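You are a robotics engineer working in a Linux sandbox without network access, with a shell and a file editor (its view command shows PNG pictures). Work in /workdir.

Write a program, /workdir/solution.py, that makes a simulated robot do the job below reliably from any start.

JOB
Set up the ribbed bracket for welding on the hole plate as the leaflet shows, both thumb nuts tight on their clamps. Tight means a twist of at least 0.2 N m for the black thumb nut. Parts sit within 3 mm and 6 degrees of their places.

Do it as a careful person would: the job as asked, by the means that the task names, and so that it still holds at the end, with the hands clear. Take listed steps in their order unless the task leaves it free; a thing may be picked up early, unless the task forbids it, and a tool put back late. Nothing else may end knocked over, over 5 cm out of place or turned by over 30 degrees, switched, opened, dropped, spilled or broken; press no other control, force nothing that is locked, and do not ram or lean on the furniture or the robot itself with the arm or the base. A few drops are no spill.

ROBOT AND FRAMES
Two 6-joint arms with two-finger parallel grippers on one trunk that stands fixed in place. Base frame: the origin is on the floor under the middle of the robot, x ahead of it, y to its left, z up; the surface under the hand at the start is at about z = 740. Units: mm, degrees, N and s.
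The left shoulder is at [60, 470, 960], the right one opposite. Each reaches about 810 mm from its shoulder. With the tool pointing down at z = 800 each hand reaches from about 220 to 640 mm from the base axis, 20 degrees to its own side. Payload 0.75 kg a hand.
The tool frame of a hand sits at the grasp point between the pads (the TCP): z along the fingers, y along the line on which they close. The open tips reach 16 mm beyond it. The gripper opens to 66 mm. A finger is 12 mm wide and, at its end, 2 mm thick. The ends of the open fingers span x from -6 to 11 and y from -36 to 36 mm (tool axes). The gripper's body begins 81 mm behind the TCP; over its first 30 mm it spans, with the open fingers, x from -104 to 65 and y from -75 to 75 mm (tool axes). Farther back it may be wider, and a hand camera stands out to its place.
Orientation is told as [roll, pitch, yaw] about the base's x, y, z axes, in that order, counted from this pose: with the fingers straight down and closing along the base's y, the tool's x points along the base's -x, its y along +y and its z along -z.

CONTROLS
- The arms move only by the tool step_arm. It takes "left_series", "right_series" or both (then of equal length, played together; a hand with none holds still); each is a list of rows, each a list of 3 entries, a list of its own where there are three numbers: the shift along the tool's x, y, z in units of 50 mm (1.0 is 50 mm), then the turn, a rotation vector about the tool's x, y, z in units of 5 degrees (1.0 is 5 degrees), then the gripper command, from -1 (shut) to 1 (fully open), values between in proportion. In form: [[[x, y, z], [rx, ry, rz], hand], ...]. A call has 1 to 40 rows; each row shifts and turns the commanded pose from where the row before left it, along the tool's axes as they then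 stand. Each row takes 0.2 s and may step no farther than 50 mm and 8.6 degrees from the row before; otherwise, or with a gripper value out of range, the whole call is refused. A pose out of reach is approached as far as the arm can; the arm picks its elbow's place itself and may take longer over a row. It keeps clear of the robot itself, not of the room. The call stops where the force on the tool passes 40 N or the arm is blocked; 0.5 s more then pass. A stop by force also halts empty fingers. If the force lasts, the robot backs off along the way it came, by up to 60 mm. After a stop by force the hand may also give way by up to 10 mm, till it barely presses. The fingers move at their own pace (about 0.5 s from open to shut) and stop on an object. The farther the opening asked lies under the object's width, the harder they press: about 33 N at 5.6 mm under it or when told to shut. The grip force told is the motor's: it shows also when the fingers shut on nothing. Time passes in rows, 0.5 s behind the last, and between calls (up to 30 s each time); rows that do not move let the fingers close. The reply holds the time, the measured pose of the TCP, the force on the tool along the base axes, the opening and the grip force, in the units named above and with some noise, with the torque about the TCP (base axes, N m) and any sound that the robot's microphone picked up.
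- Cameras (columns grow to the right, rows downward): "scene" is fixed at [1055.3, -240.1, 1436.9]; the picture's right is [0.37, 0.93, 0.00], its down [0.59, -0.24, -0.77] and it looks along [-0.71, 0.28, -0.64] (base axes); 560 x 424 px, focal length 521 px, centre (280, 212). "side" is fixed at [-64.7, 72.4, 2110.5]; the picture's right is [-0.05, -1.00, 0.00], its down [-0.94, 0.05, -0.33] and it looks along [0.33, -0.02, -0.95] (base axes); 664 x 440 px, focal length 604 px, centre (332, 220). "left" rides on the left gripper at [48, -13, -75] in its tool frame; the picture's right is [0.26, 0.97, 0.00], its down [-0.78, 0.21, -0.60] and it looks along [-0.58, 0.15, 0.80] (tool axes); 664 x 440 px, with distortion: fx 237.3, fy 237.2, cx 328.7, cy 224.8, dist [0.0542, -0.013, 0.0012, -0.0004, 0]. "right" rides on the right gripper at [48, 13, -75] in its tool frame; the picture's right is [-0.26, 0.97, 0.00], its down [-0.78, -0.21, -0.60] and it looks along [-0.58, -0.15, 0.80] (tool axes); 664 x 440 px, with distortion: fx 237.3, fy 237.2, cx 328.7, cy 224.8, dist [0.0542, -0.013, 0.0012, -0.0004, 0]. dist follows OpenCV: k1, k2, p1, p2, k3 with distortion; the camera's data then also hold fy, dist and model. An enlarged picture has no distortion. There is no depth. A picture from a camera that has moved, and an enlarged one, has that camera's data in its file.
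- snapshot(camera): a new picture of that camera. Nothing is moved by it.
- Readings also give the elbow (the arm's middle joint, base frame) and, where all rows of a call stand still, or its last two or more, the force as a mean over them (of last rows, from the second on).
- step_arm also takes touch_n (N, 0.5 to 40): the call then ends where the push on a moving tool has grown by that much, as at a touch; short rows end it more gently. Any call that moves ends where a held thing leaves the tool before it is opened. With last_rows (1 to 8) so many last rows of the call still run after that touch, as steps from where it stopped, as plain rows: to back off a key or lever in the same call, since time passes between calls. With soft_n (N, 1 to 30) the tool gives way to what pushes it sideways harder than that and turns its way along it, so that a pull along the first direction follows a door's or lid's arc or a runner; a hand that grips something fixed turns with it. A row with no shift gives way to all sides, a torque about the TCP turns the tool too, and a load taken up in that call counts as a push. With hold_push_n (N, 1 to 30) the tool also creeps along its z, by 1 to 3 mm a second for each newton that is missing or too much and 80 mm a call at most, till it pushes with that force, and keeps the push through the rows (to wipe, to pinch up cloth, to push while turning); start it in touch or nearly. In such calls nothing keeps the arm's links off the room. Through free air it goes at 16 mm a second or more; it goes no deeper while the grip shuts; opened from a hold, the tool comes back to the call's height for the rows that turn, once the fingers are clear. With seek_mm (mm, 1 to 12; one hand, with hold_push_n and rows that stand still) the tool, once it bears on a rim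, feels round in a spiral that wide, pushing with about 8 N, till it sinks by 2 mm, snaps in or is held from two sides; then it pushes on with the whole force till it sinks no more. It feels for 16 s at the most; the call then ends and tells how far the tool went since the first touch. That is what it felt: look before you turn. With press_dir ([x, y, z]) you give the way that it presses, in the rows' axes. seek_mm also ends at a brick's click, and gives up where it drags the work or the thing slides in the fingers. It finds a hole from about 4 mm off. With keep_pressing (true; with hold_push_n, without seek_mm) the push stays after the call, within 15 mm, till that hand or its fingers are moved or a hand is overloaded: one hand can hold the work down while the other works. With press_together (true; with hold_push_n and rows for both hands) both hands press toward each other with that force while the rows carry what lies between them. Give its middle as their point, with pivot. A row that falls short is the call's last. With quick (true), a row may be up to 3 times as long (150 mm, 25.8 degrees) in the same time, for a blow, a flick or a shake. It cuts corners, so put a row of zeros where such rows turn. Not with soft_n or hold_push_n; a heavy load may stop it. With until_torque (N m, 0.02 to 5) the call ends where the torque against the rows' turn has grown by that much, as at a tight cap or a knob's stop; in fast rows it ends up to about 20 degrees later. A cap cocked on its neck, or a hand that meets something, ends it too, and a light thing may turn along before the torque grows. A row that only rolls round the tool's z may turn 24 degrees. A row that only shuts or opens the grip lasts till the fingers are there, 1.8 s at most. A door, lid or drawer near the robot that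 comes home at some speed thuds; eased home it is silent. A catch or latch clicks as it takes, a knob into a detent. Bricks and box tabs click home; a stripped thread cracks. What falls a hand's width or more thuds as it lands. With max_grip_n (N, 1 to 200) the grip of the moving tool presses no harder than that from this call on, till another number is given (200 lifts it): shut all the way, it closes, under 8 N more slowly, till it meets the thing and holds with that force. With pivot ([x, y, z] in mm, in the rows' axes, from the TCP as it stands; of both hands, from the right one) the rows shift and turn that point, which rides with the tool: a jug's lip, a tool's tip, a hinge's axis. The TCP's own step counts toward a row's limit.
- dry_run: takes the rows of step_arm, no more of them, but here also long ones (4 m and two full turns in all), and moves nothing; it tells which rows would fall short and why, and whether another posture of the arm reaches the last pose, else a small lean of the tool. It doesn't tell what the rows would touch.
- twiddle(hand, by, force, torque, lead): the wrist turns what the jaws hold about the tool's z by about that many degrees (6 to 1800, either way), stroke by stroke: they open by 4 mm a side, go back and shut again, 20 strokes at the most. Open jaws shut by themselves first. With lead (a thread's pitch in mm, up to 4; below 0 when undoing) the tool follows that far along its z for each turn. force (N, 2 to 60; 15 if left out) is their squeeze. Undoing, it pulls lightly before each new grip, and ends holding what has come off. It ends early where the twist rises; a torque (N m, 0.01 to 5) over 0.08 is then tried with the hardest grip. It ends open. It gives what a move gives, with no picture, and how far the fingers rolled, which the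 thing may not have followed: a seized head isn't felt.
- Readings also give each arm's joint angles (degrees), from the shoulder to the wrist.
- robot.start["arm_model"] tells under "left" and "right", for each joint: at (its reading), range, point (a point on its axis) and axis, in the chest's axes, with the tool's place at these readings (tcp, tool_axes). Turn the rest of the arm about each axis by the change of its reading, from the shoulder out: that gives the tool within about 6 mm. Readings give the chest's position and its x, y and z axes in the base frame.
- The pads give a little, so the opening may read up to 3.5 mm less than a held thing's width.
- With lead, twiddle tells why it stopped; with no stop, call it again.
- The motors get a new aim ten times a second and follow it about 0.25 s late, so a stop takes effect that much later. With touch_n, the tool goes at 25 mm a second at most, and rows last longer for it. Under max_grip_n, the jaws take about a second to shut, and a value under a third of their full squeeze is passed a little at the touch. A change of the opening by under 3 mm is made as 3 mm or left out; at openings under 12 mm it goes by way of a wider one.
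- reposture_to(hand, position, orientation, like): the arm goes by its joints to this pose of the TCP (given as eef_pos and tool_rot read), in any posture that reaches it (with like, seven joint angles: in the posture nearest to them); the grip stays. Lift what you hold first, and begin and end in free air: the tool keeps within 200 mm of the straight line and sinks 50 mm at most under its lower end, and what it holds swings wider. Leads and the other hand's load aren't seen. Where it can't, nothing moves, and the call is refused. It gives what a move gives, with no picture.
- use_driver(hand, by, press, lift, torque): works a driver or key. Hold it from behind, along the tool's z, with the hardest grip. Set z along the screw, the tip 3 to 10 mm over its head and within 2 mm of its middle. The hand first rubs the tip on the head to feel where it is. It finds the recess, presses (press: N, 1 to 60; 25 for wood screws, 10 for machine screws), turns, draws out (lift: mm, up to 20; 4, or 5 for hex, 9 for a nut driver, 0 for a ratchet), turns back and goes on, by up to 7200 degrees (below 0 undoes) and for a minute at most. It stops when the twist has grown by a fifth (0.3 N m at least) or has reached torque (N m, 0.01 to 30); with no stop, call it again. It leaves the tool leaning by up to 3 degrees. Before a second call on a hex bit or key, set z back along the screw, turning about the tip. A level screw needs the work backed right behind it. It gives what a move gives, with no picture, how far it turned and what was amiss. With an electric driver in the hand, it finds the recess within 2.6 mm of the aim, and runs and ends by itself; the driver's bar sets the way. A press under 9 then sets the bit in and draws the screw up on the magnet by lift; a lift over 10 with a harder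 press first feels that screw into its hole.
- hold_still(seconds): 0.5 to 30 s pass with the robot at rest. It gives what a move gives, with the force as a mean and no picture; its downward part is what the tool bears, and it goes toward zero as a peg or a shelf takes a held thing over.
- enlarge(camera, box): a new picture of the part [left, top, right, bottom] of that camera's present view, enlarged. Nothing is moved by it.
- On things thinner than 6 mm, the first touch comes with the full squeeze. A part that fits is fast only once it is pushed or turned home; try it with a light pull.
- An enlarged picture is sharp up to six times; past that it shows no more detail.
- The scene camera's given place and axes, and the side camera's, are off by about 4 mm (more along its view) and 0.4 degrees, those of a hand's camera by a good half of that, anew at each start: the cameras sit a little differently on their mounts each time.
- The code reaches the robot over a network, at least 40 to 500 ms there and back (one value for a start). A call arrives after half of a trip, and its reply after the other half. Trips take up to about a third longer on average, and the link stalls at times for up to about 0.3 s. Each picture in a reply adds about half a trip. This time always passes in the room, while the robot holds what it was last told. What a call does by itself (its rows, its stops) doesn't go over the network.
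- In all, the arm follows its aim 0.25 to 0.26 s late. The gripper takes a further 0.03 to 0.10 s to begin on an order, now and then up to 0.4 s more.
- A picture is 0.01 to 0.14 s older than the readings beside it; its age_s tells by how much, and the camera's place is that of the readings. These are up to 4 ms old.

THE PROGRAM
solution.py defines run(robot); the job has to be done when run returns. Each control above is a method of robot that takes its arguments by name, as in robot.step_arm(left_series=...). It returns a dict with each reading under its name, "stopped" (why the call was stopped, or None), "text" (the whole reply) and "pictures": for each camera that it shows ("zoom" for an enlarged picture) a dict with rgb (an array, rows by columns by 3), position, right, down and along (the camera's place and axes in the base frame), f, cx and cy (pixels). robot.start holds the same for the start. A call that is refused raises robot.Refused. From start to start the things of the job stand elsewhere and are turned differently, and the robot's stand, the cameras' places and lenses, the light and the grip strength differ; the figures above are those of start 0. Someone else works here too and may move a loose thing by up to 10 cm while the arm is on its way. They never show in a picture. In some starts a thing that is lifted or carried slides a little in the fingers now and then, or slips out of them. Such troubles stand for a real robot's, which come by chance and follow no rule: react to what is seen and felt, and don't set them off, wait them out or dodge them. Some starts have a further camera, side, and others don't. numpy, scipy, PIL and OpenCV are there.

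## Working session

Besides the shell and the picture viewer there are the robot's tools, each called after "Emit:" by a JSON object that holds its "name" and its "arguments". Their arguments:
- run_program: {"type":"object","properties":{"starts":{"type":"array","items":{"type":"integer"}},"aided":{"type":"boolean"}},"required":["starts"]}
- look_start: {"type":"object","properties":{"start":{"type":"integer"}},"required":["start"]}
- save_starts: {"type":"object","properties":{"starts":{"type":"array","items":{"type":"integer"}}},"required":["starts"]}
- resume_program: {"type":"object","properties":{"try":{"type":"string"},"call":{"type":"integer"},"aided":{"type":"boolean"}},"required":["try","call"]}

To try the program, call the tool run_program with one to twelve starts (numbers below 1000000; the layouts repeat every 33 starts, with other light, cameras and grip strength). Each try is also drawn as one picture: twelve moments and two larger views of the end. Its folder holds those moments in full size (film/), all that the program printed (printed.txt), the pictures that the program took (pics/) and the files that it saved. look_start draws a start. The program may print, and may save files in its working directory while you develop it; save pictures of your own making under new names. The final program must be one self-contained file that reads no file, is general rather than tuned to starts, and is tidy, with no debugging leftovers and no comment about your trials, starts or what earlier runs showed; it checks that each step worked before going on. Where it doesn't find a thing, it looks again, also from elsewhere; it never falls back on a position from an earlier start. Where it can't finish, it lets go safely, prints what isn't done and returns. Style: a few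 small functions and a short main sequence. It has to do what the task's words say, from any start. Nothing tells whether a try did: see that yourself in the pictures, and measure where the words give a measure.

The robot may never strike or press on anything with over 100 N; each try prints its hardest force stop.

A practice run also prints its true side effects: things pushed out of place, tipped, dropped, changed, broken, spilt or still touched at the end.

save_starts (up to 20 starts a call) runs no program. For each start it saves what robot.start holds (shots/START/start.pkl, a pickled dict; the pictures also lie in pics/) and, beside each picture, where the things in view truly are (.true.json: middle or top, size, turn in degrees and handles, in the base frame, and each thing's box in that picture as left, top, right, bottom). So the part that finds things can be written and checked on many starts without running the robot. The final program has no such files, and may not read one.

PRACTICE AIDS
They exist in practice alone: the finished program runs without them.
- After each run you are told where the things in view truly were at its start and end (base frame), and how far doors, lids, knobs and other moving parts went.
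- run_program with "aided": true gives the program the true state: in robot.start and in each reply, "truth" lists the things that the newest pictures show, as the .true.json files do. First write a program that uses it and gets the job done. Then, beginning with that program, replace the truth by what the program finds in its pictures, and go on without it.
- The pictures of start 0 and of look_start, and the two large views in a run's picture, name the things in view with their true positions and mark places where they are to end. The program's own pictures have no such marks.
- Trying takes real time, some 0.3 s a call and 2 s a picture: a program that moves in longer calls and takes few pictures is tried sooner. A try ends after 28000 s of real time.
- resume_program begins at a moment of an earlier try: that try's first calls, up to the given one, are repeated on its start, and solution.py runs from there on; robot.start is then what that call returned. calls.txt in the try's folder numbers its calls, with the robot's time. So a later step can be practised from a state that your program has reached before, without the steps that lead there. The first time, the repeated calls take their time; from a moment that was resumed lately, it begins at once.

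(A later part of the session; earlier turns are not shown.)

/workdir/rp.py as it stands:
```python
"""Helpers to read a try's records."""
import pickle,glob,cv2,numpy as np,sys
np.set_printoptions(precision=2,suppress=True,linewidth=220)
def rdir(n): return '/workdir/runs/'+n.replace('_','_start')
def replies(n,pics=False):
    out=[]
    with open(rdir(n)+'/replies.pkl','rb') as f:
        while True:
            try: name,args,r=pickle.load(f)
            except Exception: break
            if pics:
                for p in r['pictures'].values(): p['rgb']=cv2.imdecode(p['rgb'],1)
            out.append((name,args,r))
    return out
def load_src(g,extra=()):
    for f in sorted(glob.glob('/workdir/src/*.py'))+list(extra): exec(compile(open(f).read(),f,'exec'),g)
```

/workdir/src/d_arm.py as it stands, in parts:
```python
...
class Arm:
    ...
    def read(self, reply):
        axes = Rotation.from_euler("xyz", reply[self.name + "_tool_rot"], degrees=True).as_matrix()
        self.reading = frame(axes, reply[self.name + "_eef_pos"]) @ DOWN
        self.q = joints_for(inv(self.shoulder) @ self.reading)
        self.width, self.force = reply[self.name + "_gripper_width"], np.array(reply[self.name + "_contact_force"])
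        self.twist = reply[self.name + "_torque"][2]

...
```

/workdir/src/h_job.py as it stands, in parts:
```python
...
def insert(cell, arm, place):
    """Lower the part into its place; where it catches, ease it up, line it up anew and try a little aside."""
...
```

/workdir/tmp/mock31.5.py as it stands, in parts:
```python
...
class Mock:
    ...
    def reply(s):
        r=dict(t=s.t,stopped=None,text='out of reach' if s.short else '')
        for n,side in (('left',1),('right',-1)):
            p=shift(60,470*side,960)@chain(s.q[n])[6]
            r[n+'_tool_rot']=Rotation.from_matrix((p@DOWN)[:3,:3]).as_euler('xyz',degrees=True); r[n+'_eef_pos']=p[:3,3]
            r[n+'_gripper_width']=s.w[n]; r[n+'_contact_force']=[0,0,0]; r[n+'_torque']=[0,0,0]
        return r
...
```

```bash
cd /workdir && ls && wc -l solution.py && grep -n "SEATED_TWIST" solution.py && ls runs | tail -5
```

```text
__pycache__
build.py
dev.py
exp
kin.py
lg.sh
mont.py
ov.py
pics
rp.py
runs
shots
solution.py
src
start0
tmp
2167 solution.py
1904:SEATED_TWIST = 0.17  # N m; a nut that resists like this twice running has been pulled up till the pads slip on it
1925:            if min(twists[-2:]) > SEATED_TWIST:
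1949:        near = height < 2.2 or twists[-1] > SEATED_TWIST
1959:        part.tight = min(twists[-2:]) > SEATED_TWIST and height < 2
1962:        if min(twists[-5:]) > SEATED_TWIST:
033_start76
033_start78
033_start79
034_start74
made
```

```bash
cd /workdir && sed -n 1880,1985p solution.py
```

```text
    part = arm.part
    try:
        insert(cell, arm, place)
    except Mishap as mishap:
        if not arm.part or height_over(arm, place) > max(part.kind.entry - 6, 1.2):
            raise
    let_go(arm)
    withdraw(arm)
    arm.grip(OPEN)
    look_at_place(cell, arm, part, place)
    if not sits(part, place):
        raise Mishap(f"the {part.kind.name} does not sit in its place")


def set_down(cell, arm, tool):
    if norm(gap(arm.pose, tool)[[0, 1, 3, 4, 5]]) > 1:
        cell.travel(arm, shift(0, 0, 25) @ tool)
    arm.move(shift(0, 0, -8) @ tool, 5, free=False)
    let_go(arm)
    withdraw(arm)


# ---------------------------------------------------------------- the thumb nuts

SEATED_TWIST = 0.17  # N m; a nut that resists like this twice running has been pulled up till the pads slip on it


def stroke_of(cell, arm, place):
    """The longest clockwise turn about the stud through the tool's pose: poses 5 degrees apart, and the present one's index."""
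    tools, middle = place @ turn(2, np.arange(300, -301, -5)) @ inv(place) @ tool_over(arm, place, 0), 60
    costs, elbow = tool_costs(arm, tools, arm.grasp.opening, cell.relief(arm.part)), arm.solve(tools)[:, 2]
    barred = np.flatnonzero(np.r_[True, (costs > min(costs[middle], 8) + 3) | (elbow < min(elbow[middle] - 4, 42)), True]) - 1
    first, last = barred[barred < middle].max() + 1, barred[barred > middle].min()
    if last - first < 6:
        raise Mishap("the hand has no room to turn the thumb nut")
    return tools[first:last], middle - first


def wind(arm, tools, pieces, twists):
    """Turn the held nut through the poses, piece by piece, and add the twists felt; it ends early when the nut is seated."""
    with suppress(Halt):
        for piece in np.array_split(tools, min(pieces, len(tools))):
            path = paced(np.vstack([arm.q, arm.solve(piece)]), 30)
            arm.lead(path, press=1.5)
            twists.append((path[-1, 5] - arm.q[5]) / GIVE[5] / -arm.pose[2, 2])
            if min(twists[-2:]) > SEATED_TWIST:
                break


def swing_back(arm, part, tools):
    """Take the open fingers back round the nut through the poses, and grip it anew."""
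    path = paced(np.vstack([arm.q, arm.solve(tools)]), 30)
    stirred = arm.stirred(path)
    try:
        arm.lead(path)
        arm.learn(path[-1], stirred)
    except Halt:
        arm.follow(paced(path[norm(path - arm.q, axis=1).argmin() - len(path) - 1:], 10))
    arm.settle(tools[-1], TIP[None], 3, 2.5)
    arm.grip(0)
    arm.take_part(part, inv(arm.pose) @ part.pose)


def screw(cell, arm, place, degrees):
    """Turn the held nut down its stud stroke by stroke, by so many degrees or till it is tight; then let go."""
    part, (stroke, at), twists = arm.part, stroke_of(cell, arm, place), [0]
    height, arm.load = min(height_over(arm, place), NUT.entry), 0.0
    arm.move(shift(0, 0, height - 5) @ stroke[at], 4, free=False)
    while True:
        near = height < 2.2 or twists[-1] > SEATED_TWIST
        wind(arm, shift(0, 0, height - 1) @ stroke[at:], max(2, len(stroke) // 8) if near else 1, twists)
        degrees, at, reached = degrees - 5 * (len(stroke) - at), 0, norm(stroke[:, :3, 1] - arm.pose[:3, 1], axis=1).argmin()
        let_go(arm)
        look_at_place(cell, arm, part, shift(0, 0, height) @ place)
        height = part.pose[2, 3] - place[2, 3]
        if height < -3:
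            part.pose = part.pose @ FLIPS[NUT][0]
        if not engaged(part, place):
            raise Mishap("the thumb nut is not properly on its stud")
        part.tight = min(twists[-2:]) > SEATED_TWIST and height < 2
        if part.tight or degrees <= 0:
            break
        if min(twists[-5:]) > SEATED_TWIST:
            raise Mishap("the thumb nut sticks on its stud")
        swing_back(arm, part, shift(0, 0, height) @ stroke[reached::-1])
    withdraw(arm)
    arm.in_step = False


# ---------------------------------------------------------------- the job

SEARCH_ORDER = (WEB, RIB, FOOT, TOP, COPPER, CLAMP, PIN, NUT, BOSS)
MOST_FAILURES = 9


def survey(cell):
    """Look over the whole table for all the parts."""
    views = [view for arm in cell.arms for view in survey_views(cell, arm)]
    for (apart, least), kind in itertools.product(PASSES, SEARCH_ORDER):
        lost = [part for part in cell.parts if part.kind is kind and part.pose is None]
        for part, (_, pose) in zip(lost, sightings(cell, kind, views, TABLE_AREA, apart, least)):
            part.pose = pose


def free_arm_near(cell, spot):
    arm = min(cell.arms, key=lambda arm: arm.stretch(spot))
```

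```bash
cd /workdir && grep -n "GIVE" solution.py | head; grep -n -i "twist" src/z_debug.py; ls tmp/*.py | head -80; grep -h -i "twist" runs/033_start7*/printed.txt | head -60
```

```text
756:GIVE = np.array([1.3, 0.28, 0.15, 1.0, 1.0, 5.5])  # degrees per N m of load
979:        return q - SAG * own - GIVE * load
1924:            twists.append((path[-1, 5] - arm.q[5]) / GIVE[5] / -arm.pose[2, 2])
tmp/b1.py
tmp/b2.py
tmp/b3.py
tmp/b4.py
tmp/b5.py
tmp/c1.py
tmp/c2.py
tmp/c3.py
tmp/drop.py
tmp/e1.py
tmp/e2.py
tmp/e3.py
tmp/e4.py
tmp/e40.py
tmp/e41.py
tmp/e42.py
tmp/e43.py
tmp/e44.py
tmp/e45.py
tmp/e5.py
tmp/e6.py
tmp/e7.py
tmp/e8.py
tmp/e9.py
tmp/ed.py
tmp/f1.py
tmp/f2.py
tmp/f3.py
tmp/f4.py
tmp/f5.py
tmp/f6.py
tmp/f7.py
tmp/f8.py
tmp/f9.py
tmp/fake.py
tmp/g1.py
tmp/g2.py
tmp/g3.py
tmp/g4.py
tmp/g5.py
tmp/g6.py
tmp/g7.py
tmp/g8.py
tmp/h1.py
tmp/h2.py
tmp/h3.py
tmp/h4.py
tmp/h5.py
tmp/harvest.py
tmp/hs.py
tmp/hs2.py
tmp/id1.py
tmp/id2.py
tmp/id3.py
tmp/id4.py
tmp/k1.py
tmp/k2.py
tmp/k3.py
tmp/k4.py
tmp/k5.py
tmp/k6.py
tmp/k7.py
tmp/lay.py
tmp/mk.py
tmp/mock.py
tmp/mock2.py
tmp/mock3-3.py
tmp/mock31.5.py
tmp/mont.py
tmp/n1.py
tmp/p1.py
tmp/p2.py
tmp/p3.py
tmp/p4.py
tmp/p5.py
tmp/p6.py
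tmp/p7.py
tmp/plot.py
tmp/q1.py
tmp/q10.py
```

```bash
cd /workdir && ls -t tmp/*.py | head -8; ls runs/033_start70; cat lg.sh; sed -n 1,80p src/z_debug.py
```

```text
tmp/mock3-3.py
tmp/mock31.5.py
tmp/e4.py
tmp/mock2.py
tmp/e3.py
tmp/e2.py
tmp/w1.py
tmp/g6.py
calls.txt
film
film.png
log.txt
ov
pics
printed.txt
replies.pkl
solution.py
state_1004.2.pkl
state_1047.5.pkl
state_1176.1.pkl
state_1248.5.pkl
state_1351.2.pkl
state_1404.3.pkl
state_1443.6.pkl
state_1480.5.pkl
state_156.9.pkl
state_255.0.pkl
state_305.6.pkl
state_344.9.pkl
state_375.7.pkl
state_416.2.pkl
state_449.3.pkl
state_680.0.pkl
trace.pkl
#!/bin/bash
# lg.sh RUN_START FROM TO [exclude-regex]: log lines between two call numbers
awk -v a=$2 -v b=$3 '{n=substr($1,2)+0; if (n>=a && n<=b) print}' /workdir/runs/${1/_/_start}/log.txt | grep -Ev "${4:-option}" | sed -E 's/ cpu[0-9]+//; s/ +/ /g; s/\[ /[/g; s/np.float64//g; s/array//g; s/stopped in (row [0-9]+).*limit at 40 N.*/\1 40N/' | cut -c1-${W:-170}


# ================================================================ development only
import os, pickle, time, traceback
cv2.setNumThreads(1)
LOG, TRACE, DEV = [], [], dict(n=0, robot=None, draw=True)


def say(*a):
    r = DEV["robot"]
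    text = " ".join(np.array2string(np.asarray(x), precision=2, suppress_small=True, max_line_width=200).replace("\n", "") if isinstance(x, np.ndarray)
                    else f"{x:.2f}" if isinstance(x, float) else str(x) for x in a)
    with open("log.txt", "a") as f:
        f.write(f"[{r.calls if r else 0} t{r.t if r else 0:.0f} cpu{time.process_time():.0f}] {text}\n")


def overlay(view, bodies, others=()):
    im = view.rgb[:, :, ::-1].copy()
    im[view.clear == 0] = im[view.clear == 0] * 0.75 + np.array([40, 0, 0])
    state = RANDOM.bit_generator.state
    pts, px, n = visible_edges(view, bodies, others, 900)
    RANDOM.bit_generator.state = state
    if len(px):
        o, s = view.nearest_edges(px, n, 2.0)
        for p, oo, ss in zip(px, o, s):
            cv2.circle(im, tuple((p * 16).astype(int)), 9, (0, 255, 0) if ss > .3 and abs(oo) < .8 else (255, 0, 255), -1, cv2.LINE_AA, 4)
    return im


def note(what, *a):
    if len(a) > 2 and isinstance(a[1], Fit):
        name, found, view, bodies, *others = a
        DEV["n"] += 1
        say(what, name, f"#{DEV['n']} score {found.score:.2f} n{found.count}", found.spread @ found.step)
        if DEV["draw"]:
            im = overlay(view, [(s, found.motion @ p) for s, p in bodies], others[0] if others else ())
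            cv2.putText(im, f"{DEV['n']} {what} {name} {found.score:.2f}", (5, 18), 0, .6, (0, 255, 255), 2)
            os.makedirs("ov", exist_ok=True)
            cv2.imwrite(f"ov/{DEV['n']:03d}.jpg", im, [cv2.IMWRITE_JPEG_QUALITY, 88])
    else:
        say(what, *a)


def trace(arm, before, path, free):
    TRACE.append(dict(arm=arm.name, before=before, path=path, free=free, q=arm.q, load=arm.load, trim=arm.trim.copy(),
                      force=arm.force, t=DEV["robot"].t))


def truth(kind):
    r = DEV["robot"]
    key = kind.name.split()[0 if "plate" in kind.name else -1]
    return " ".join(f"<{np.subtract(t['centre'], r.origin).round().astype(int).tolist()} y{t.get('yaw')} t{t.get('tilt')}>" for t in r.truth or [] if key in t["name"])


import ctypes, fcntl
LIBC, real_guesses = ctypes.CDLL("libc.so.6"), guesses


def guesses(*a):
    while not DEV.get("lock") and DEV["robot"]:
        for k in range(3):
            f = open(f"/tmp/slot{k}", "w")
            try:
                fcntl.flock(f, fcntl.LOCK_EX | fcntl.LOCK_NB)
                DEV["lock"] = f
                break
            except OSError:
                f.close()
        else:
            LIBC.malloc_trim(0)
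            import select
            select.select([], [], [], 1.0)
    return real_guesses(*a)


MOST_FAILURES = 7
real_prepare, real_install, RealCell = prepare, install, Cell


def Cell(robot):
```

```bash
cd /workdir && cat tmp/w1.py; export OMP_NUM_THREADS=1; timeout 200 python3 tmp/w1.py 2>&1 | cut -c1-260 | tail -60
```

```text
import sys; sys.path.insert(0,'/workdir')
from rp import *
load_src(globals()); DEV['draw']=False
def note(*a): pass
import re
for n in sys.argv[1:]:
    d=rdir(n); L=open(d+'/log.txt').read()
    cps=[(int(m.group(1)),float(m.group(2))) for m in re.finditer(r'\[(\d+) t(\d+) \S+ CHECKPOINT rib',L)]
    if len(cps)<2: continue
    R=replies(n)
    st=min((pickle.load(open(f,'rb')) for f in glob.glob(d+'/state_*.pkl')),key=lambda s:abs(s['t']-cps[0][1])+100*(s['label']!='rib'))
    class Rb: start=dict(R[0][2],pictures=st['lenses'])
    cell=RealCell(Rb)
    for p,(p.pose,p.place,p.failures,p.tight) in zip(cell.parts,st['parts']): pass
    for arm,s in zip(cell.arms,st['arms']): arm.__dict__.update(s); arm.part=None
    web=[p for p in cell.parts if p.kind is WEB][0]; out=[]
    for i in range(cps[0][0],cps[1][0]):
        name,args,r=R[i]
        if 'left_eef_pos' in r:
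            for arm in cell.arms: arm.read(r)
        if name!='enlarge': continue
        arm=cell.arms[args['camera']=='right']
        tr=r['truth']; O=st['origin']
        ribs=[t for t in tr if 'rib' in t['name'] and abs(t['centre'][1]-O[1])<60 and abs(t['centre'][0]-O[0])<12]
        w=[t for t in tr if 'web' in t['name']]
        if not ribs or not w or arm.width>8: continue
        pic=dict(r['pictures']['zoom']); pic['rgb']=cv2.imdecode(pic['rgb'],1)
        view=View(pic,arm.pose@arm.mount,arm.blocks()[:len(FINGER_BLOCKS)]+arm.other.blocks())
        held=(RIB.shape,shift(*(np.array(ribs[0]['centre'])-O-[0,0,25])))
        ok=arm.register(view,cell.fixture(),[held])
        f=fit(view,[web.body],web.pose[:3,3],doubt(0.4,(0.3,12,0.3)),[*cell.fixture(web),held])
        out.append(f"t{w[0]['tilt']}:{(f.spread@f.step)[4]:.1f} s{f.score:.2f} n{f.count}"+('' if ok else '!'))
    print(n,' | '.join(out),flush=True)
```

```bash
cd /workdir && cat rp.py | head -60; grep -n -i "stroke\|wind\|nut" runs/033_start70/log.txt | grep -v option | head -40 | cut -c1-200
```

```text
"""Helpers to read a try's records."""
import pickle,glob,cv2,numpy as np,sys
np.set_printoptions(precision=2,suppress=True,linewidth=220)
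def rdir(n): return '/workdir/runs/'+n.replace('_','_start')
def replies(n,pics=False):
    out=[]
    with open(rdir(n)+'/replies.pkl','rb') as f:
        while True:
            try: name,args,r=pickle.load(f)
            except Exception: break
            if pics:
                for p in r['pictures'].values(): p['rgb']=cv2.imdecode(p['rgb'],1)
            out.append((name,args,r))
    return out
def load_src(g,extra=()):
    for f in sorted(glob.glob('/workdir/src/*.py'))+list(extra): exec(compile(open(f).read(),f,'exec'),g)
115:[83 t157 cpu89] found [('locating pin', [-203.0, 89.0, 2.0]), ('locating pin', [-91.0, 256.0, -2.0]), ('copper plate', [-110.0, -308.0, -13.0]), ('foot plate', [-20.0, -277.0, -13.0]), ('strap cla
317:[251 t449 cpu114] CHECKPOINT thumb nut call 251
318:[251 t449 cpu115] plan thumb nut 0.21 ('right', 'fit', array([ 0.,  0., 11.]), 27.4, 10, 10)
319:[257 t462 cpu115] close thumb nut #92 score 0.63 n192 [1.12 1.05 0.17 0.11 0.1  0.  ]
320:[257 t462 cpu115] telltale thumb nut 0.34 0.26
326:[262 t470 cpu115] held thumb nut #93 score 0.67 n130 [-0.12  0.2   0.39  0.43 -0.14 -0.01]
327:[262 t470 cpu115] held thumb nut #94 score 0.67 n130 [-0.12  0.2   0.39  0.46 -0.16 -0.  ]
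328:[262 t470 cpu116] leg thumb nut 0.09 fit
330:[264 t476 cpu116] held thumb nut #96 score 0.81 n133 [-0.24 -0.34 -0.43  0.34 -0.39 -0.01]
331:[264 t476 cpu116] held thumb nut #97 score 0.81 n133 [-0.23 -0.33 -0.46  0.37 -0.45 -0.01]
335:[266 t478 cpu117] held thumb nut #99 score 0.76 n132 [-0.15 -0.3  -0.47  0.19 -0.29  0.  ]
336:[266 t478 cpu117] held thumb nut #100 score 0.77 n132 [-0.15 -0.29 -0.5   0.21 -0.33 -0.  ]
338:[267 t481 cpu117] nut 6.47 43 14 [-0.05 -0.07 -1.13  0.01  0.03 -0.05]
339:[268 t486 cpu117] wind 0.03 0.11 26.40 [ 0.21 -0.24 -0.35  0.04 -0.08  0.18]
341:[271 t488 cpu117] confirm thumb nut #102 score 0.72 n173 [-0.43  0.03 -0.91  0.85 -0.6   0.  ]
342:[271 t488 cpu117] confirmed thumb nut [0.51 1.16] <[0, -125, 35] y147.0 t0> <[-125, -27, -17] y92.0 t0>
343:[271 t488 cpu117] stroke 6.69 55 [0.   0.03]
345:[274 t503 cpu117] wind 0.01 0.14 26.70 [-0.49 -0.21 -0.22 -0.01 -0.08  0.16]
347:[277 t505 cpu118] confirm thumb nut #104 score 0.71 n173 [-0.47 -0.16 -0.93  0.43 -0.17  0.  ]
348:[277 t505 cpu118] confirmed thumb nut [0.54 1.04] <[0, -125, 35] y-61.0 t0> <[-125, -27, -17] y92.0 t0>
349:[277 t505 cpu118] stroke 5.76 -160 [0.   0.03 0.01]
350:[278 t508 cpu118] plan thumb nut 0.18 ('right', 'fit', array([ 0.,  0., 11.]), 27.4, 10, 10)
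351:[285 t519 cpu119] close thumb nut #105 score 0.70 n184 [-0.19 -0.33  0.64 -0.56  0.31  0.  ]
352:[285 t519 cpu119] telltale thumb nut 0.39 0.17
358:[289 t525 cpu119] nut 6.27 43 16 [-0.01 -0.66 -0.13 -0.19  0.07 -0.12]
359:[290 t530 cpu119] wind 0.03 0.17 26.70 [ 0.01  0.34  0.42 -0.33 -0.02  0.32]
361:[293 t532 cpu119] confirm thumb nut #107 score 0.71 n173 [-0.46 -0.18 -1.12  0.39 -0.19  0.  ]
362:[293 t532 cpu119] confirmed thumb nut [0.53 1.22] <[0, -125, 34] y169.0 t0> <[-125, -27, -17] y92.0 t0>
363:[293 t532 cpu119] stroke 5.28 2865 [0.   0.03]
365:[296 t547 cpu119] wind 0.03 0.14 26.70 [-0.65  0.42  0.36  0.02 -0.1   0.34]
367:[299 t549 cpu120] confirm thumb nut #109 score 0.74 n169 [-0.49 -0.1  -0.67  0.48 -0.24 -0.  ]
368:[299 t549 cpu120] confirmed thumb nut [0.55 0.8 ] <[0, -125, 33] y-40.0 t0> <[-125, -27, -17] y92.0 t0>
369:[299 t549 cpu120] stroke 4.61 2650 [0.   0.03 0.03]
371:[302 t565 cpu120] wind 0.09 0.20 26.50 [-0.46  0.61 -0.23 -0.04  0.02  0.6 ]
373:[305 t566 cpu120] confirm thumb nut #111 score 0.72 n170 [-0.45 -0.18 -0.79  0.35 -0.26  0.  ]
374:[305 t566 cpu120] confirmed thumb nut [0.54 0.89] <[0, -125, 33] y110.0 t0> <[-125, -27, -17] y92.0 t0>
375:[305 t566 cpu120] stroke 3.82 2435 [0.03 0.03 0.09]
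377:[308 t582 cpu120] wind 0.10 0.17 26.70 [-0.03 -0.63  0.24 -0.06  0.11  0.48]
379:[311 t584 cpu121] confirm thumb nut #113 score 0.72 n173 [-0.5  -0.18 -0.72  0.51 -0.32  0.  ]
380:[311 t584 cpu121] confirmed thumb nut [0.59 0.87] <[0, -125, 32] y-99.0 t0> <[-125, -27, -17] y92.0 t0>
```

```bash
cd /workdir && for d in runs/032_* runs/033_*; do echo "== $d"; awk '/ wind /{s=s" "$5"/"$6} / stroke /{s=s"|"} /CHECKPOINT/{if(s!=""){print substr(s,length(s)>130?length(s)-130:1); s=""}}' $d/log.txt; done 2>/dev/null | cut -c1-170
```

```text
== runs/032_start29
0.09| 0.07/0.07 0.09/0.01 0.08/0.07 0.06/0.13| -0.00/0.01 0.02/0.00 0.02/0.07 0.06/0.15| -0.00/0.01 0.02/-0.03 0.24/0.23 0.53/0.55|
0.01/0.02 0.05/0.01 0.01/0.01 0.03/0.05 0.04/0.08| 0.07/0.13 0.06/0.15 0.03/0.02 0.04/0.02 0.05/0.02 0.05/0.03 0.22/0.21 0.50/0.46|
== runs/032_start30
/-0.02 0.13/0.08 0.15/0.14| 0.02/0.01 0.10/0.08 0.05/0.07 0.14/0.13| 0.12/0.06 0.08/-0.04 0.12/0.08 0.15/0.12| 0.19/0.14 0.32/0.19|
/0.07| 0.13/0.08| 0.08/0.04| 0.00/-0.02 0.02/0.01 0.01/0.00 0.16/0.11 0.07/0.08 0.07/0.06 0.05/0.04 0.10/0.08| 0.22/0.17 0.27/0.18|
== runs/032_start31
== runs/032_start32
16| 0.08/0.10| 0.09/0.16| 0.02/-0.01| 0.08/0.03 0.10/-0.01 0.09/-0.02 0.06/0.00 0.04/0.01 0.14/0.09 0.11/0.07 0.32/0.27| 0.42/0.34|
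.00/-0.03 0.05/0.10| 0.02/0.01 -0.01/0.14| 0.13/0.02 -0.08/0.14| -0.03/-0.03 -0.03/0.12| 0.16/-0.03 0.06/0.14| 0.26/0.12 0.34/0.37|
== runs/032_start34
== runs/032_start35
/0.05 0.01/0.15| 0.09/0.07 0.08/-0.01 0.08/0.05 0.03/0.11| -0.08/0.07 0.08/0.01 0.08/0.07 0.02/0.10| 0.05/0.08 0.44/0.34 0.31/0.27|
01/0.09| -0.02/0.12| 0.06/0.11| 0.07/0.00 0.02/0.03| 0.11/-0.05 -0.02/0.14| 0.00/-0.04 -0.00/0.11| 0.16/-0.01 0.22/0.25| 0.30/0.19|
== runs/032_start44
== runs/032_start47
2| 0.12/0.14| 0.17/0.11| 0.07/0.00 0.01/0.19| 0.10/0.01 0.15/0.12| 0.38/0.01 -0.02/0.11| 0.09/-0.01 0.12/0.18| 0.19/0.04 0.22/0.08|
0.01/0.11| -0.05/0.10| -0.04/0.13| -0.00/0.07| 0.18/0.02 -0.08/0.08| 0.17/0.00 0.13/0.15| 0.17/0.02 0.04/0.12| 0.17/0.01 0.32/0.26|
== runs/032_start53
.10/0.15 0.07/0.10 0.12/0.12 0.08/0.07| 0.08/0.11 0.04/0.07 0.08/0.00 0.07/0.06 0.05/0.00 0.11/0.11 0.09/0.04 0.41/0.35| 0.20/0.20|
8/0.07 0.15/0.03 0.10/0.11| 0.13/0.04 0.01/0.10 0.08/0.04| 0.11/0.07 0.09/0.05 0.11/0.13| 0.06/0.05 0.09/0.09 0.27/0.26| 0.39/0.36|
== runs/032_start55
0.08/0.00 0.05/0.11| -0.02/0.00 0.07/0.06| 0.14/-0.05 0.09/0.13| -0.02/0.02 -0.05/0.17| -0.00/-0.02 0.07/0.10| 0.25/0.23 0.39/0.38|
/0.06| 0.11/0.10| 0.06/-0.01 0.10/0.04 0.15/0.09 0.02/0.10 0.02/0.03 0.05/-0.03 0.02/0.02 0.07/0.05| 0.08/0.08 0.43/0.34 0.31/0.23|
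== runs/032_start58
/-0.01| 0.07/0.04 0.03/0.02 0.16/0.07 0.01/-0.02 0.09/0.02 0.04/0.00 0.10/0.11 0.10/0.07| 0.09/-0.03 0.06/0.07 0.24/0.20 0.23/0.14|
.07/0.13| 0.05/0.03 0.07/0.15| 0.02/0.00 -0.02/0.06| -0.01/-0.02 -0.04/0.12| -0.07/-0.05 0.05/0.09| 0.12/0.09 0.24/0.27| 0.44/0.22|
== runs/032_start61
/0.00 0.05/-0.01 0.13/-0.06 0.06/0.12| 0.01/0.07 0.07/0.03 0.01/0.00 0.06/0.09| 0.01/0.06 0.02/0.01 0.06/0.09 0.24/0.22| 0.26/0.16|
0.05| 0.11/0.09| 0.12/0.15| 0.11/0.07| 0.08/0.06 0.10/0.10 0.10/0.00 0.09/-0.01 0.07/0.03 0.09/0.04 0.07/0.12 0.28/0.28| 0.27/0.27|
== runs/033_start31
05| 0.02/0.09| 0.11/0.07 0.08/0.02 0.07/0.04 0.10/0.05| 0.08/-0.04 0.04/-0.01 0.08/-0.04 -0.00/0.09| 0.09/0.07 0.47/0.31 0.34/0.31|
17/0.07 0.14/0.06 0.12/0.09 0.05/0.04| 0.01/-0.02 0.03/0.02 0.13/0.07 0.08/0.11 0.08/0.07 0.12/0.11 0.07/0.05 0.46/0.36| 0.20/0.23|
== runs/033_start66
/0.13| 0.06/0.02| 0.04/-0.01 0.01/0.00 0.10/0.04 0.01/0.15| 0.03/0.03 0.19/0.03 0.08/0.12 0.04/0.12| 0.04/0.07 0.25/0.06 0.44/0.43|
9/0.09| 0.05/0.08 0.12/0.09 0.09/0.11 0.05/0.04 0.07/0.06 0.02/-0.03 0.09/-0.01 0.02/0.03| 0.03/0.07 0.09/0.10 0.28/0.31 0.42/0.38|
== runs/033_start69
07| 0.14/0.07| -0.03/0.09 -0.00/0.01 0.06/0.04 0.06/0.06| 0.10/0.07 0.06/-0.03 0.08/0.03 0.02/0.08| -0.06/0.12 0.22/0.21 0.33/0.27|
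0.17| 0.07/0.10| 0.09/0.11| 0.10/0.07| 0.08/0.13| 0.10/0.13| 0.10/0.07 0.14/0.08 0.12/0.01 0.10/0.01 0.07/0.02 0.20/0.29 0.36/0.30|
== runs/033_start70
0.16| 0.14/0.20| 0.08/0.01 0.13/-0.01 0.05/0.08 0.15/0.18 0.10/0.17| 0.11/0.07 0.09/-0.01 0.07/0.03 0.15/0.19 0.25/0.32| 0.28/0.19|
0.06/0.04 -0.13/0.10| 0.02/0.03 -0.06/0.13| -0.32/-0.02 -0.16/0.14| -0.12/0.03 0.43/0.33| 0.15/0.15 0.14/0.33| 0.17/0.25 0.23/0.29|
== runs/033_start71
10/0.00 0.07/0.05 0.07/0.11| 0.05/0.04 0.04/0.01 0.09/0.05 0.08/0.09| 0.01/0.09 0.04/0.01 0.08/0.01 0.06/0.13| 0.18/0.20 0.20/0.13|
0.04| 0.12/0.03| 0.08/0.06| 0.09/0.00| 0.05/0.06 0.12/0.11 0.09/0.09 0.13/0.03 0.08/-0.01 0.10/0.04 0.11/0.00 0.30/0.28| 0.24/0.26|
== runs/033_start72
.02 0.06/-0.01 0.04/0.03 0.03/0.14| 0.11/0.07 0.10/-0.01 0.01/0.05 -0.03/0.07| 0.14/0.07 0.05/-0.01 0.06/0.02 0.31/0.33| 0.49/0.37|
.02| 0.12/0.07 0.12/0.04 0.15/0.10 0.11/-0.02 0.06/-0.01 0.09/-0.04 0.10/-0.03 0.07/0.02| 0.10/-0.01 0.11/0.03 0.27/0.29 0.55/0.48|
== runs/033_start73
14| 0.04/0.13| 0.06/0.11| 0.01/0.15| 0.04/0.05 0.04/-0.03 0.02/0.09 -0.03/0.07| 0.04/0.05 0.06/0.02 0.02/0.07 0.22/0.21| 0.22/0.22|
10/0.03| 0.08/0.05 0.15/0.11 0.15/0.07 0.12/0.03 0.18/0.04 0.16/0.05 0.12/0.00 0.10/0.08| 0.09/0.04 0.06/-0.01 0.26/0.17 0.42/0.27|
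== runs/033_start74
0.04/-0.11| 0.13/-0.02 0.01/0.14| 0.16/-0.04 0.09/0.09| 0.12/-0.01 0.02/0.12| -0.03/0.00 0.10/0.12| 0.04/0.02 0.24/0.04| 0.28/0.21|
/0.14| 0.05/0.13| 0.04/0.12| 0.10/0.15| 0.08/0.08 0.11/0.02 0.09/0.00 0.00/0.02 0.06/0.11| 0.12/0.09 0.15/0.18 0.24/0.16 0.30/0.15|
== runs/033_start75
0.08| 0.07/0.06| 0.05/-0.03 0.05/0.05 0.10/0.02 0.07/0.11| 0.02/0.05 0.03/0.00 0.00/-0.02 0.02/0.02| 0.11/0.12 0.24/0.22 0.31/0.28|
7| 0.02/0.02 0.04/-0.01 0.03/0.04 0.06/-0.02 0.02/0.00 -0.01/-0.04 0.08/-0.04 0.05/-0.03| -0.01/0.08 0.13/0.15 0.23/0.19 0.31/0.28|
== runs/033_start76
.12 0.05/0.09| 0.02/0.03 -0.02/-0.01 0.08/0.04 0.11/0.11| 0.02/0.07 0.07/-0.02 0.07/0.03 -0.00/0.08| 0.10/0.06 0.28/0.25 0.34/0.28|
0.08/0.02 0.06/0.07 0.08/0.02 0.11/0.01 0.14/0.05 0.11/0.10 0.03/0.05 0.09/0.06| 0.04/0.10 0.05/0.07 0.11/0.03 0.35/0.20 0.24/0.21|
== runs/033_start78
0.03 0.05/0.01 0.06/0.03 0.11/0.18| 0.06/0.04 0.02/-0.01 -0.01/0.05 0.04/0.09| 0.05/0.06 0.02/-0.03 0.12/0.12 0.22/0.31| 0.33/0.26|
10| 0.13/0.07| 0.10/0.11| 0.13/0.10| 0.03/0.11| 0.11/0.11 0.13/0.05 0.08/-0.01 0.19/0.06 0.12/-0.02 0.13/0.12 0.20/0.17| 0.35/0.34|
== runs/033_start79
.02/0.10| 0.06/0.07| -0.01/-0.02 0.05/0.07| 0.00/-0.01 0.04/0.02| -0.00/-0.01 -0.05/0.09| 0.10/0.04 0.01/0.07| 0.24/0.19 0.50/0.54|
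12/0.01 0.10/0.12| 0.10/0.09 0.09/0.05 0.12/0.10 0.13/0.06 0.17/0.00 0.15/0.04 0.10/0.01 0.09/0.07| 0.08/-0.05 0.47/0.36 0.21/0.16|
```

```bash
cd /workdir && export OMP_NUM_THREADS=1; cat > tmp/n2.py <<'E'
import sys; sys.path.insert(0,'/workdir')
from rp import *
import re
from scipy.spatial.transform import Rotation as Rot
for n in sys.argv[1:]:
    d=rdir(n); L=open(d+'/log.txt').read().splitlines()
    R=replies(n)
    rows=[]
    for l in L:
        m=re.match(r'\[(\d+) t(\d+) \S+ (wind|stroke|CHECKPOINT|nut) (.*)',l)
        if m: rows.append((int(m.group(1)),m.group(3),m.group(4)))
    out=[];seq=[]
    for c,k,t in rows:
        if k=='CHECKPOINT':
            if seq: out.append(seq)
            seq=[]
        if k=='wind':
            name,args,r=R[c]
            name0,args0,r0=R[c-1]
            side='left' if 'left_series' in args else 'right'
            def yaw(r):
                M=Rot.from_euler('xyz',r[side+'_tool_rot'],degrees=True).as_matrix(); return np.degrees(np.arctan2(M[1,1],M[0,1]))
            def nut(r):
                p=np.array(r[side+'_eef_pos']); ts=[t for t in r.get('truth') or [] if 'nut' in t['name'] and np.linalg.norm(np.array(t['centre'])[:2]-p[:2])<30]
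                return ts[0] if ts else None
            j=c-1
            while side+'_tool_rot' not in R[j][2]: j-=1
            r0=R[j][2]
            a,b=nut(r0),nut(r)
            hand=(yaw(r0)-yaw(r))%360
            seq.append(f"{t.split()[0]}/{t.split()[1]} h{hand:.0f} n{((a['yaw']-b['yaw'])+30)%360-30 if a and b else -999:.0f} z{b['centre'][2] if b else 0}")
        if k=='stroke': seq.append('|')
    for s in out: print(n,' ; '.join(s[-7:]))
E
timeout 500 python3 tmp/n2.py 033_70 033_71 033_73 033_74 032_47 2>&1 | cut -c1-260
```

```text
033_70 0.09/-0.01 h45 n45 z795.0 ; 0.07/0.03 h46 n45 z794.0 ; 0.15/0.19 h40 n39 z794.0 ; 0.25/0.32 h40 n38 z794.0 ; | ; 0.28/0.19 h38 n9 z794.0 ; |
033_70 | ; 0.15/0.15 h38 n7 z794.0 ; 0.14/0.33 h44 n0 z794.0 ; | ; 0.17/0.25 h38 n1 z794.0 ; 0.23/0.29 h44 n0 z794.0 ; |
033_71 0.04/0.01 h50 n50 z795.0 ; 0.08/0.01 h45 n45 z794.0 ; 0.06/0.13 h45 n45 z794.0 ; | ; 0.18/0.20 h44 n43 z794.0 ; 0.20/0.13 h50 n10 z794.0 ; |
033_71 0.08/-0.01 h40 n41 z795.0 ; 0.10/0.04 h40 n40 z794.0 ; 0.11/0.00 h40 n40 z794.0 ; 0.30/0.28 h39 n38 z794.0 ; | ; 0.24/0.26 h39 n7 z794.0 ; |
033_73 0.04/0.05 h45 n45 z795.0 ; 0.06/0.02 h49 n49 z794.0 ; 0.02/0.07 h50 n50 z794.0 ; 0.22/0.21 h44 n43 z794.0 ; | ; 0.22/0.22 h44 n10 z794.0 ; |
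033_73 0.10/0.08 h40 n40 z794.0 ; | ; 0.09/0.04 h40 n40 z794.0 ; 0.06/-0.01 h40 n40 z794.0 ; 0.26/0.17 h39 n35 z794.0 ; 0.42/0.27 h39 n8 z794.0 ; |
033_74 0.10/0.12 h40 n39 z794.0 ; | ; 0.04/0.02 h36 n35 z794.0 ; 0.24/0.04 h40 n21 z794.0 ; | ; 0.28/0.21 h35 n3 z794.0 ; |
033_74 0.06/0.11 h39 n39 z794.0 ; | ; 0.12/0.09 h40 n39 z794.0 ; 0.15/0.18 h40 n39 z794.0 ; 0.24/0.16 h40 n17 z794.0 ; 0.30/0.15 h39 n0 z794.0 ; |
032_47 | ; 0.09/-0.01 h31 n30 z795.0 ; 0.12/0.18 h35 n35 z795.0 ; | ; 0.19/0.04 h30 n30 z795.0 ; 0.22/0.08 h35 n35 z795.0 ; |
032_47 | ; 0.17/0.02 h50 n51 z795.0 ; 0.04/0.12 h55 n55 z794.0 ; | ; 0.17/0.01 h50 n49 z794.0 ; 0.32/0.26 h54 n38 z794.0 ; |
```

```bash
cd /workdir && grep -l "until_torque" runs/*/calls.txt runs/*/solution.py exp/* 2>/dev/null | head -20; grep -l "twiddle" runs/*/calls.txt 2>/dev/null | head; sed -n 745,800p solution.py; sed -n 880,1060p solution.py
```

```text
UPPER_ARM, FOREARM = 305.8, 300.0
AXES, LINKS = (2, 1, 1, 0, 1, 0), (0, 0, UPPER_ARM, FOREARM, 0, 0)
HAND = frame([[0, 0, 1], [0, 1, 0], [-1, 0, 0]], (199.8, 0, 0))
JOINT_LOW, JOINT_HIGH = np.array([-110, -150, 19, -135, 11, -162]), np.array([110, -9.5, 152, 135, 119, 162])
JOINT_EASE = np.array([10, 10, 40, 50, 22, 30])
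PARKED = np.array([0.0, -100, 105, 0, 85, 0])
MASSES = [(1, 200, 0.8), (2, 170, 0.7), (5, 80, 0.8)]  # link, mm along it, kg
BALLS = np.array([(1, x, 0, 0, 55) for x in range(60, 310, 60)] + [(2, x, 0, 0, 42) for x in range(50, 301, 50)]
                 + [(6, 0, 0, -2, 37), (6, 0, 0, -150, 48), (6, -75, 0, -112, 46)]
                 + [(6, 0, y, z, 42) for y in (-36, 36) for z in (-48, -90)])  # link, place on it, radius
SAG = np.array([0, 0.15, 0.135, 0.9, 0.5, 0])  # degrees per N m of the arm's own weight
GIVE = np.array([1.3, 0.28, 0.15, 1.0, 1.0, 5.5])  # degrees per N m of load
FRICTION = np.array([0.14, 0.15, 0.33, 0.12, 0.13, 0.07])  # degrees by which a joint trails
FRICTION_RISE = np.array([0, 0.09, 0, 0, 0, 0])  # more of them per N m
MODEL_DOUBT = np.r_[8, 8, 8, 0.15, 0.15, 0.6, [2.0] * 6, 0, 0.05, 0.08, 0.15, 0.15, 0, 2, 2, 2, 0.4, 0.4, 0.4]
LOCAL_DOUBT = np.r_[[0.4] * 3, [0.12] * 3]


def chain(q):
    """The frames of the six joints and of the tool, from the shoulder."""
    frames = [SAME]
    for axis, link, degrees in zip(AXES, LINKS, np.moveaxis(q, -1, 0)):
        frames.append(frames[-1] @ shift(link, 0, 0) @ turn(axis, degrees))
    return np.stack([*frames[1:], frames[-1] @ HAND], -3)


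def joints_for(tool):
    """The inverse of chain; out of reach the elbow comes out straight."""
    wrist = tool @ inv(HAND)
    x, y, z = np.moveaxis(wrist[..., :3, 3], -1, 0)
    reach = np.sqrt(x * x + y * y + z * z).clip(10, UPPER_ARM + FOREARM - 0.01)
    lift = np.arctan2(z, np.hypot(x, y)) + np.arccos((UPPER_ARM ** 2 + reach ** 2 - FOREARM ** 2) / (2 * UPPER_ARM * reach))
    bend = np.arccos((reach ** 2 - UPPER_ARM ** 2 - FOREARM ** 2) / (2 * UPPER_ARM * FOREARM))
    waist = np.arctan2(y, x)
    m = turn(1, np.degrees(lift - bend)) @ turn(2, -np.degrees(waist)) @ wrist
    return np.degrees(np.stack([waist, -lift, bend, np.arctan2(m[..., 1, 0], -m[..., 2, 0]),
                                np.arccos(m[..., 0, 0].clip(-1, 1)), np.arctan2(m[..., 0, 1], m[..., 0, 2])], -1))


def torques(q, load):
    """Gravity's torques on the joints in N m: of the arm's own weight, and of a load in kg at the tool."""
    frames = chain(q)
    levers = np.stack([np.cross(UP, frames[..., k, :3, axis]) for k, axis in enumerate(AXES)], -2) * -0.00981

    def weight_at(link, along):
        point = frames[..., link, :3, 3] + along * frames[..., link, :3, 0]
        return ((point[..., None, :] - frames[..., :6, :3, 3]) * levers).sum(-1) * (np.arange(6) <= link)
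    return sum(kg * weight_at(link, along) for link, along, kg in MASSES), load * weight_at(6, 0)


def strain(q):
    """How awkward a posture is: 0 at ease, endless beyond the joints' useful range."""
    room = np.minimum(q - JOINT_LOW, JOINT_HIGH - q)
    return np.where((room < 0).any(-1), np.inf, 3 * (ramp(-room, -JOINT_EASE, 0) ** 2).sum(-1))


        """Note that the held part is now on its own, where the hand has it."""
        part, self.part, self.load = self.part, None, 0.0
        part.pose = self.pose @ self.hold
        return part

    def read(self, reply):
        axes = Rotation.from_euler("xyz", reply[self.name + "_tool_rot"], degrees=True).as_matrix()
        self.reading = frame(axes, reply[self.name + "_eef_pos"]) @ DOWN
        self.q = joints_for(inv(self.shoulder) @ self.reading)
        self.width, self.force = reply[self.name + "_gripper_width"], np.array(reply[self.name + "_contact_force"])
        self.twist = reply[self.name + "_torque"][2]

    def bends(self, q, errors):
        return errors[6:12] + errors[12:18] * sum(torques(q, self.load))

    def frames(self, q, errors=None):
        """Where the joints and the tool truly are at these readings."""
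        errors = self.errors if errors is None else errors
        frames = motion(errors[:6]) @ self.base @ self.shoulder @ chain(q + self.bends(q, errors))
        frames[..., 6, :, :] = frames[..., 6, :, :] @ motion(errors[18:24] + errors[24:])
        return frames

    @property
    def pose(self):
        return self.frames(self.q)[6]

    def solve(self, tool):
        """The readings at which the tool truly has this pose."""
        errors = self.errors
        true = joints_for(inv(motion(errors[:6]) @ self.base @ self.shoulder) @ tool @ inv(motion(errors[18:24] + errors[24:])))
        q = true - self.bends(true - errors[6:12], errors)
        return np.where(true[..., 2:3] < 5, true, q)

    def stretch(self, spot):
        """How far a spot is from the shoulder."""
        return norm((self.base @ self.shoulder)[:3, 3] - spot)

    def balls(self, q):
        """Centres and radii of balls that cover the arm and what it holds."""
        held = apply(self.hold, thinned(self.part.kind.shape.corners, 16)) if self.part else []
        balls = np.vstack([BALLS, *((6, *point, 12) for point in held)])
        frames = self.frames(q)[..., balls[:, 0].astype(int), :3, :]
        return (frames @ np.c_[balls[:, 1:4], np.ones(len(balls))][..., None])[..., 0], balls[:, 4]

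    def blocks(self):
        """Sets of corners that cover the gripper and the forearm."""
        pose, cube = self.pose, 36 * np.array(list(itertools.product((-1, 1), repeat=3)))
        return ([apply(pose, corners + [0, side * self.width / 2, 0]) for corners, side in BLOCKS]
                + [centre + cube for centre in self.balls(self.q)[0][:11]])

    def picture(self, points):
        return picture_of(self.robot, self.name, self.pose @ self.mount, points)

    def find_fingertips(self):
        """Learn how the camera truly sits on the hand, from its own open fingertips."""
        tips = Fingertips()
        view = View(self.picture(apply(self.pose, tips.edges[:, :3] * 1.2)), self.told_mount)
        found = fit(view, [(tips, SAME)], self.told_mount[:3, 3], doubt(2.5, 0.25))
        self.mount = inv(found.motion) @ self.told_mount
        return found.score > 0.6

    def sighting(self, errors, camera):
        """The step by which the world would seem moved, seen from the camera's pose, if the model had these errors."""
        return gap(SAME, camera @ inv(self.frames(self.q, errors)[6] @ self.mount))

    def sighting_rates(self, errors, camera):
        here = self.sighting(errors, camera)
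        return np.array([self.sighting(errors + nudge, camera) - here for nudge in np.eye(30) * 0.01]).T / 0.01

    def register(self, view, bodies, others=(), least=0.4):
        """Fit the known bodies in the view; if they are there, correct the view's pose and the arm's model."""
        fade = np.r_[np.ones(24), [np.exp(-norm(self.q - self.checked_at) / 25)] * 6]
        start, covariance = self.errors * fade, self.covariance * np.outer(fade, fade)
        covariance[24:, 24:] += np.diag(LOCAL_DOUBT ** 2 * (1.1 - fade[24:] ** 2))
        rates = self.sighting_rates(start, view.pose)
        spread = 1.5 * np.linalg.cholesky(rates @ covariance @ rates.T)
        found = fit(view, bodies, np.zeros(3), spread, others)
        if found.score < least or found.count < 60:
            return False
        errors, noise = start, spread @ inv(found.weight) @ spread.T
        for _ in range(3):
            rates = self.sighting_rates(errors, view.pose)
            gain = covariance @ rates.T @ inv(rates @ covariance @ rates.T + noise)
            errors = start + gain @ (spread @ found.step - self.sighting(errors, view.pose) + rates @ (errors - start))
        self.errors, self.covariance, self.checked_at = errors, covariance - gain @ rates @ covariance, self.q
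        view.pose = inv(found.motion) @ view.pose
        return True

    def reposture(self, q):
        """Go to a posture through free air; after that the commanded pose is known, unless the move was stopped."""
        self.command, self.trim, self.in_step = self.shoulder @ chain(self.neutral(q))[6], np.zeros(6), True
        angles = Rotation.from_matrix((self.command @ DOWN)[:3, :3]).as_euler("xyz", degrees=True)
        like = np.insert(q * [-self.side, 1, 1, -self.side, 1, -self.side] + [0, 78.8, 11.2, 0, 0, 0], 2, 0)
        with suppress(Halt):
            self.call("reposture_to", hand=self.name, position=self.command[:3, 3].tolist(), orientation=angles.tolist(), like=like.tolist())

    def neutral(self, q, press=0.0):
        """The order that balances the arm at q, pressing down with so many newtons."""
        own, load = torques(q, self.load - press / 9.81)
        return q - SAG * own - GIVE * load

    def order(self, aims):
        """Send the arm through these joint orders, a row each."""
        rows, grip = [], float(2 * self.opening / OPEN - 1)
        for aim in self.shoulder @ chain(np.array(aims))[:, 6]:
            aim = motion(self.trim, aim[:3, 3]) @ aim
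            step = gap(SAME, inv(self.command) @ aim)
            for pose in between(self.command, aim, np.linspace(0, 1, int(max(norm(step[:3]) / 49, norm(step[3:]) / 8.5)) + 2)[1:]):
                step, self.command = gap(SAME, inv(self.command) @ pose), pose
                rows.append([(step[:3] / 50).tolist(), (step[3:] / 5).tolist(), grip])
        for first in range(0, len(rows), 40):
            self.call("step_arm", **{self.name + "_series": rows[first:first + 40]})

    def stirred(self, path):
        """For each joint, how surely it has to move to follow a path."""
        return np.tanh((abs(path - self.q).max(0) / 0.1) ** 3)

    def lead(self, path, press=0.0):
        """Lead the joints along a path, ahead of them by their friction.

        While the shoulder raises a load, an idle elbow leans into its friction the same way, or the load would read far too large.
        """
        ways = np.tanh(np.diff(path, axis=0, prepend=[self.q]) / 0.02)
        ways[-1] = np.tanh((path[-1] - (path[-4] if len(path) > 3 else self.q)) / 0.02)
        friction = FRICTION + FRICTION_RISE * abs(sum(torques(path, self.load)))
        ways *= self.stirred(path)
        if self.load > 0.15:
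            ways[(ways[:, 1] < -0.5) & (ways[:, 2] < 0.5) & (path[:, 2] < 55), 2] = -1.2 if self.in_step else -2.2
        aims = self.neutral(path, press) + friction * ways
        self.order([*aims, aims[-1]])

    def climb(self, pieces, press):
        """Go along the pieces of a path; a shoulder that has fallen short in one of them does not strain on in the next."""
        asked = self.q[1]
        for piece in pieces:
            owed, asked = (piece[:, 1] > asked - 0.01) & (piece[:, 1] < self.q[1]), piece[-1, 1]
            piece[owed, 1] = self.q[1]
            self.lead(piece, press)

    def learn(self, aim, stirred):
        """Trim later orders by a share of what the joints that moved through free air have missed their aim by."""
        miss = (aim - self.q).clip(-2, 2)
        step = (miss - (0.6 if self.in_step else 0.3) * miss.clip(-1, 1)) * stirred
        self.trim = self.trim + gap(*chain(np.array([self.q, self.q + step]))[:, 6])

    def follow(self, path, free=True, press=0.0):
        """Go along a path of the joints, more gently after a stop; in free air, learn from where they land."""
        stirred = self.stirred(path)
        for stops in range(4):
            try:
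                self.climb(stairs(self.q, path, 44 + 15 * stops), press)
                break
            except Halt:
                if stops == 3:
                    raise
                path = paced(np.vstack([self.q, path[norm(path - self.q, axis=1).argmin():]]), 15 - 5 * stops)
        if free:
            self.learn(path[-1], stirred)

    def line(self, start, end):
        return self.solve(between(start, end, np.linspace(0, 1, 12)))

    def move(self, tool, pace=30.0, free=True, press=0.0):
        """Move the tool in a straight line."""
        path = self.line(self.pose, tool)
        if abs(path - path.clip(JOINT_LOW, JOINT_HIGH)).max() > 6:
            raise Mishap(f"the {self.name} arm cannot reach there")
        self.follow(paced(path, pace), free, press)

    def settle(self, tool, points, sideways, upward, free=True):
        """Nudge the tool till the points on it are that near their places; tells the miss as a share of that."""
        for tries_left in (3, 2, 1, 0):
            misses = abs(apply(tool, points) - apply(self.pose, points))
            miss = max(norm(misses[:, :2], axis=1).max() / sideways, misses[:, 2].max() / upward)
            if miss < 1 or not tries_left:
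                return miss
            self.move(tool, 10, free)

    def relax(self):
        """Stay, with no more push on the joints than bears the arm and its load."""
        self.order([self.neutral(self.q)])
```

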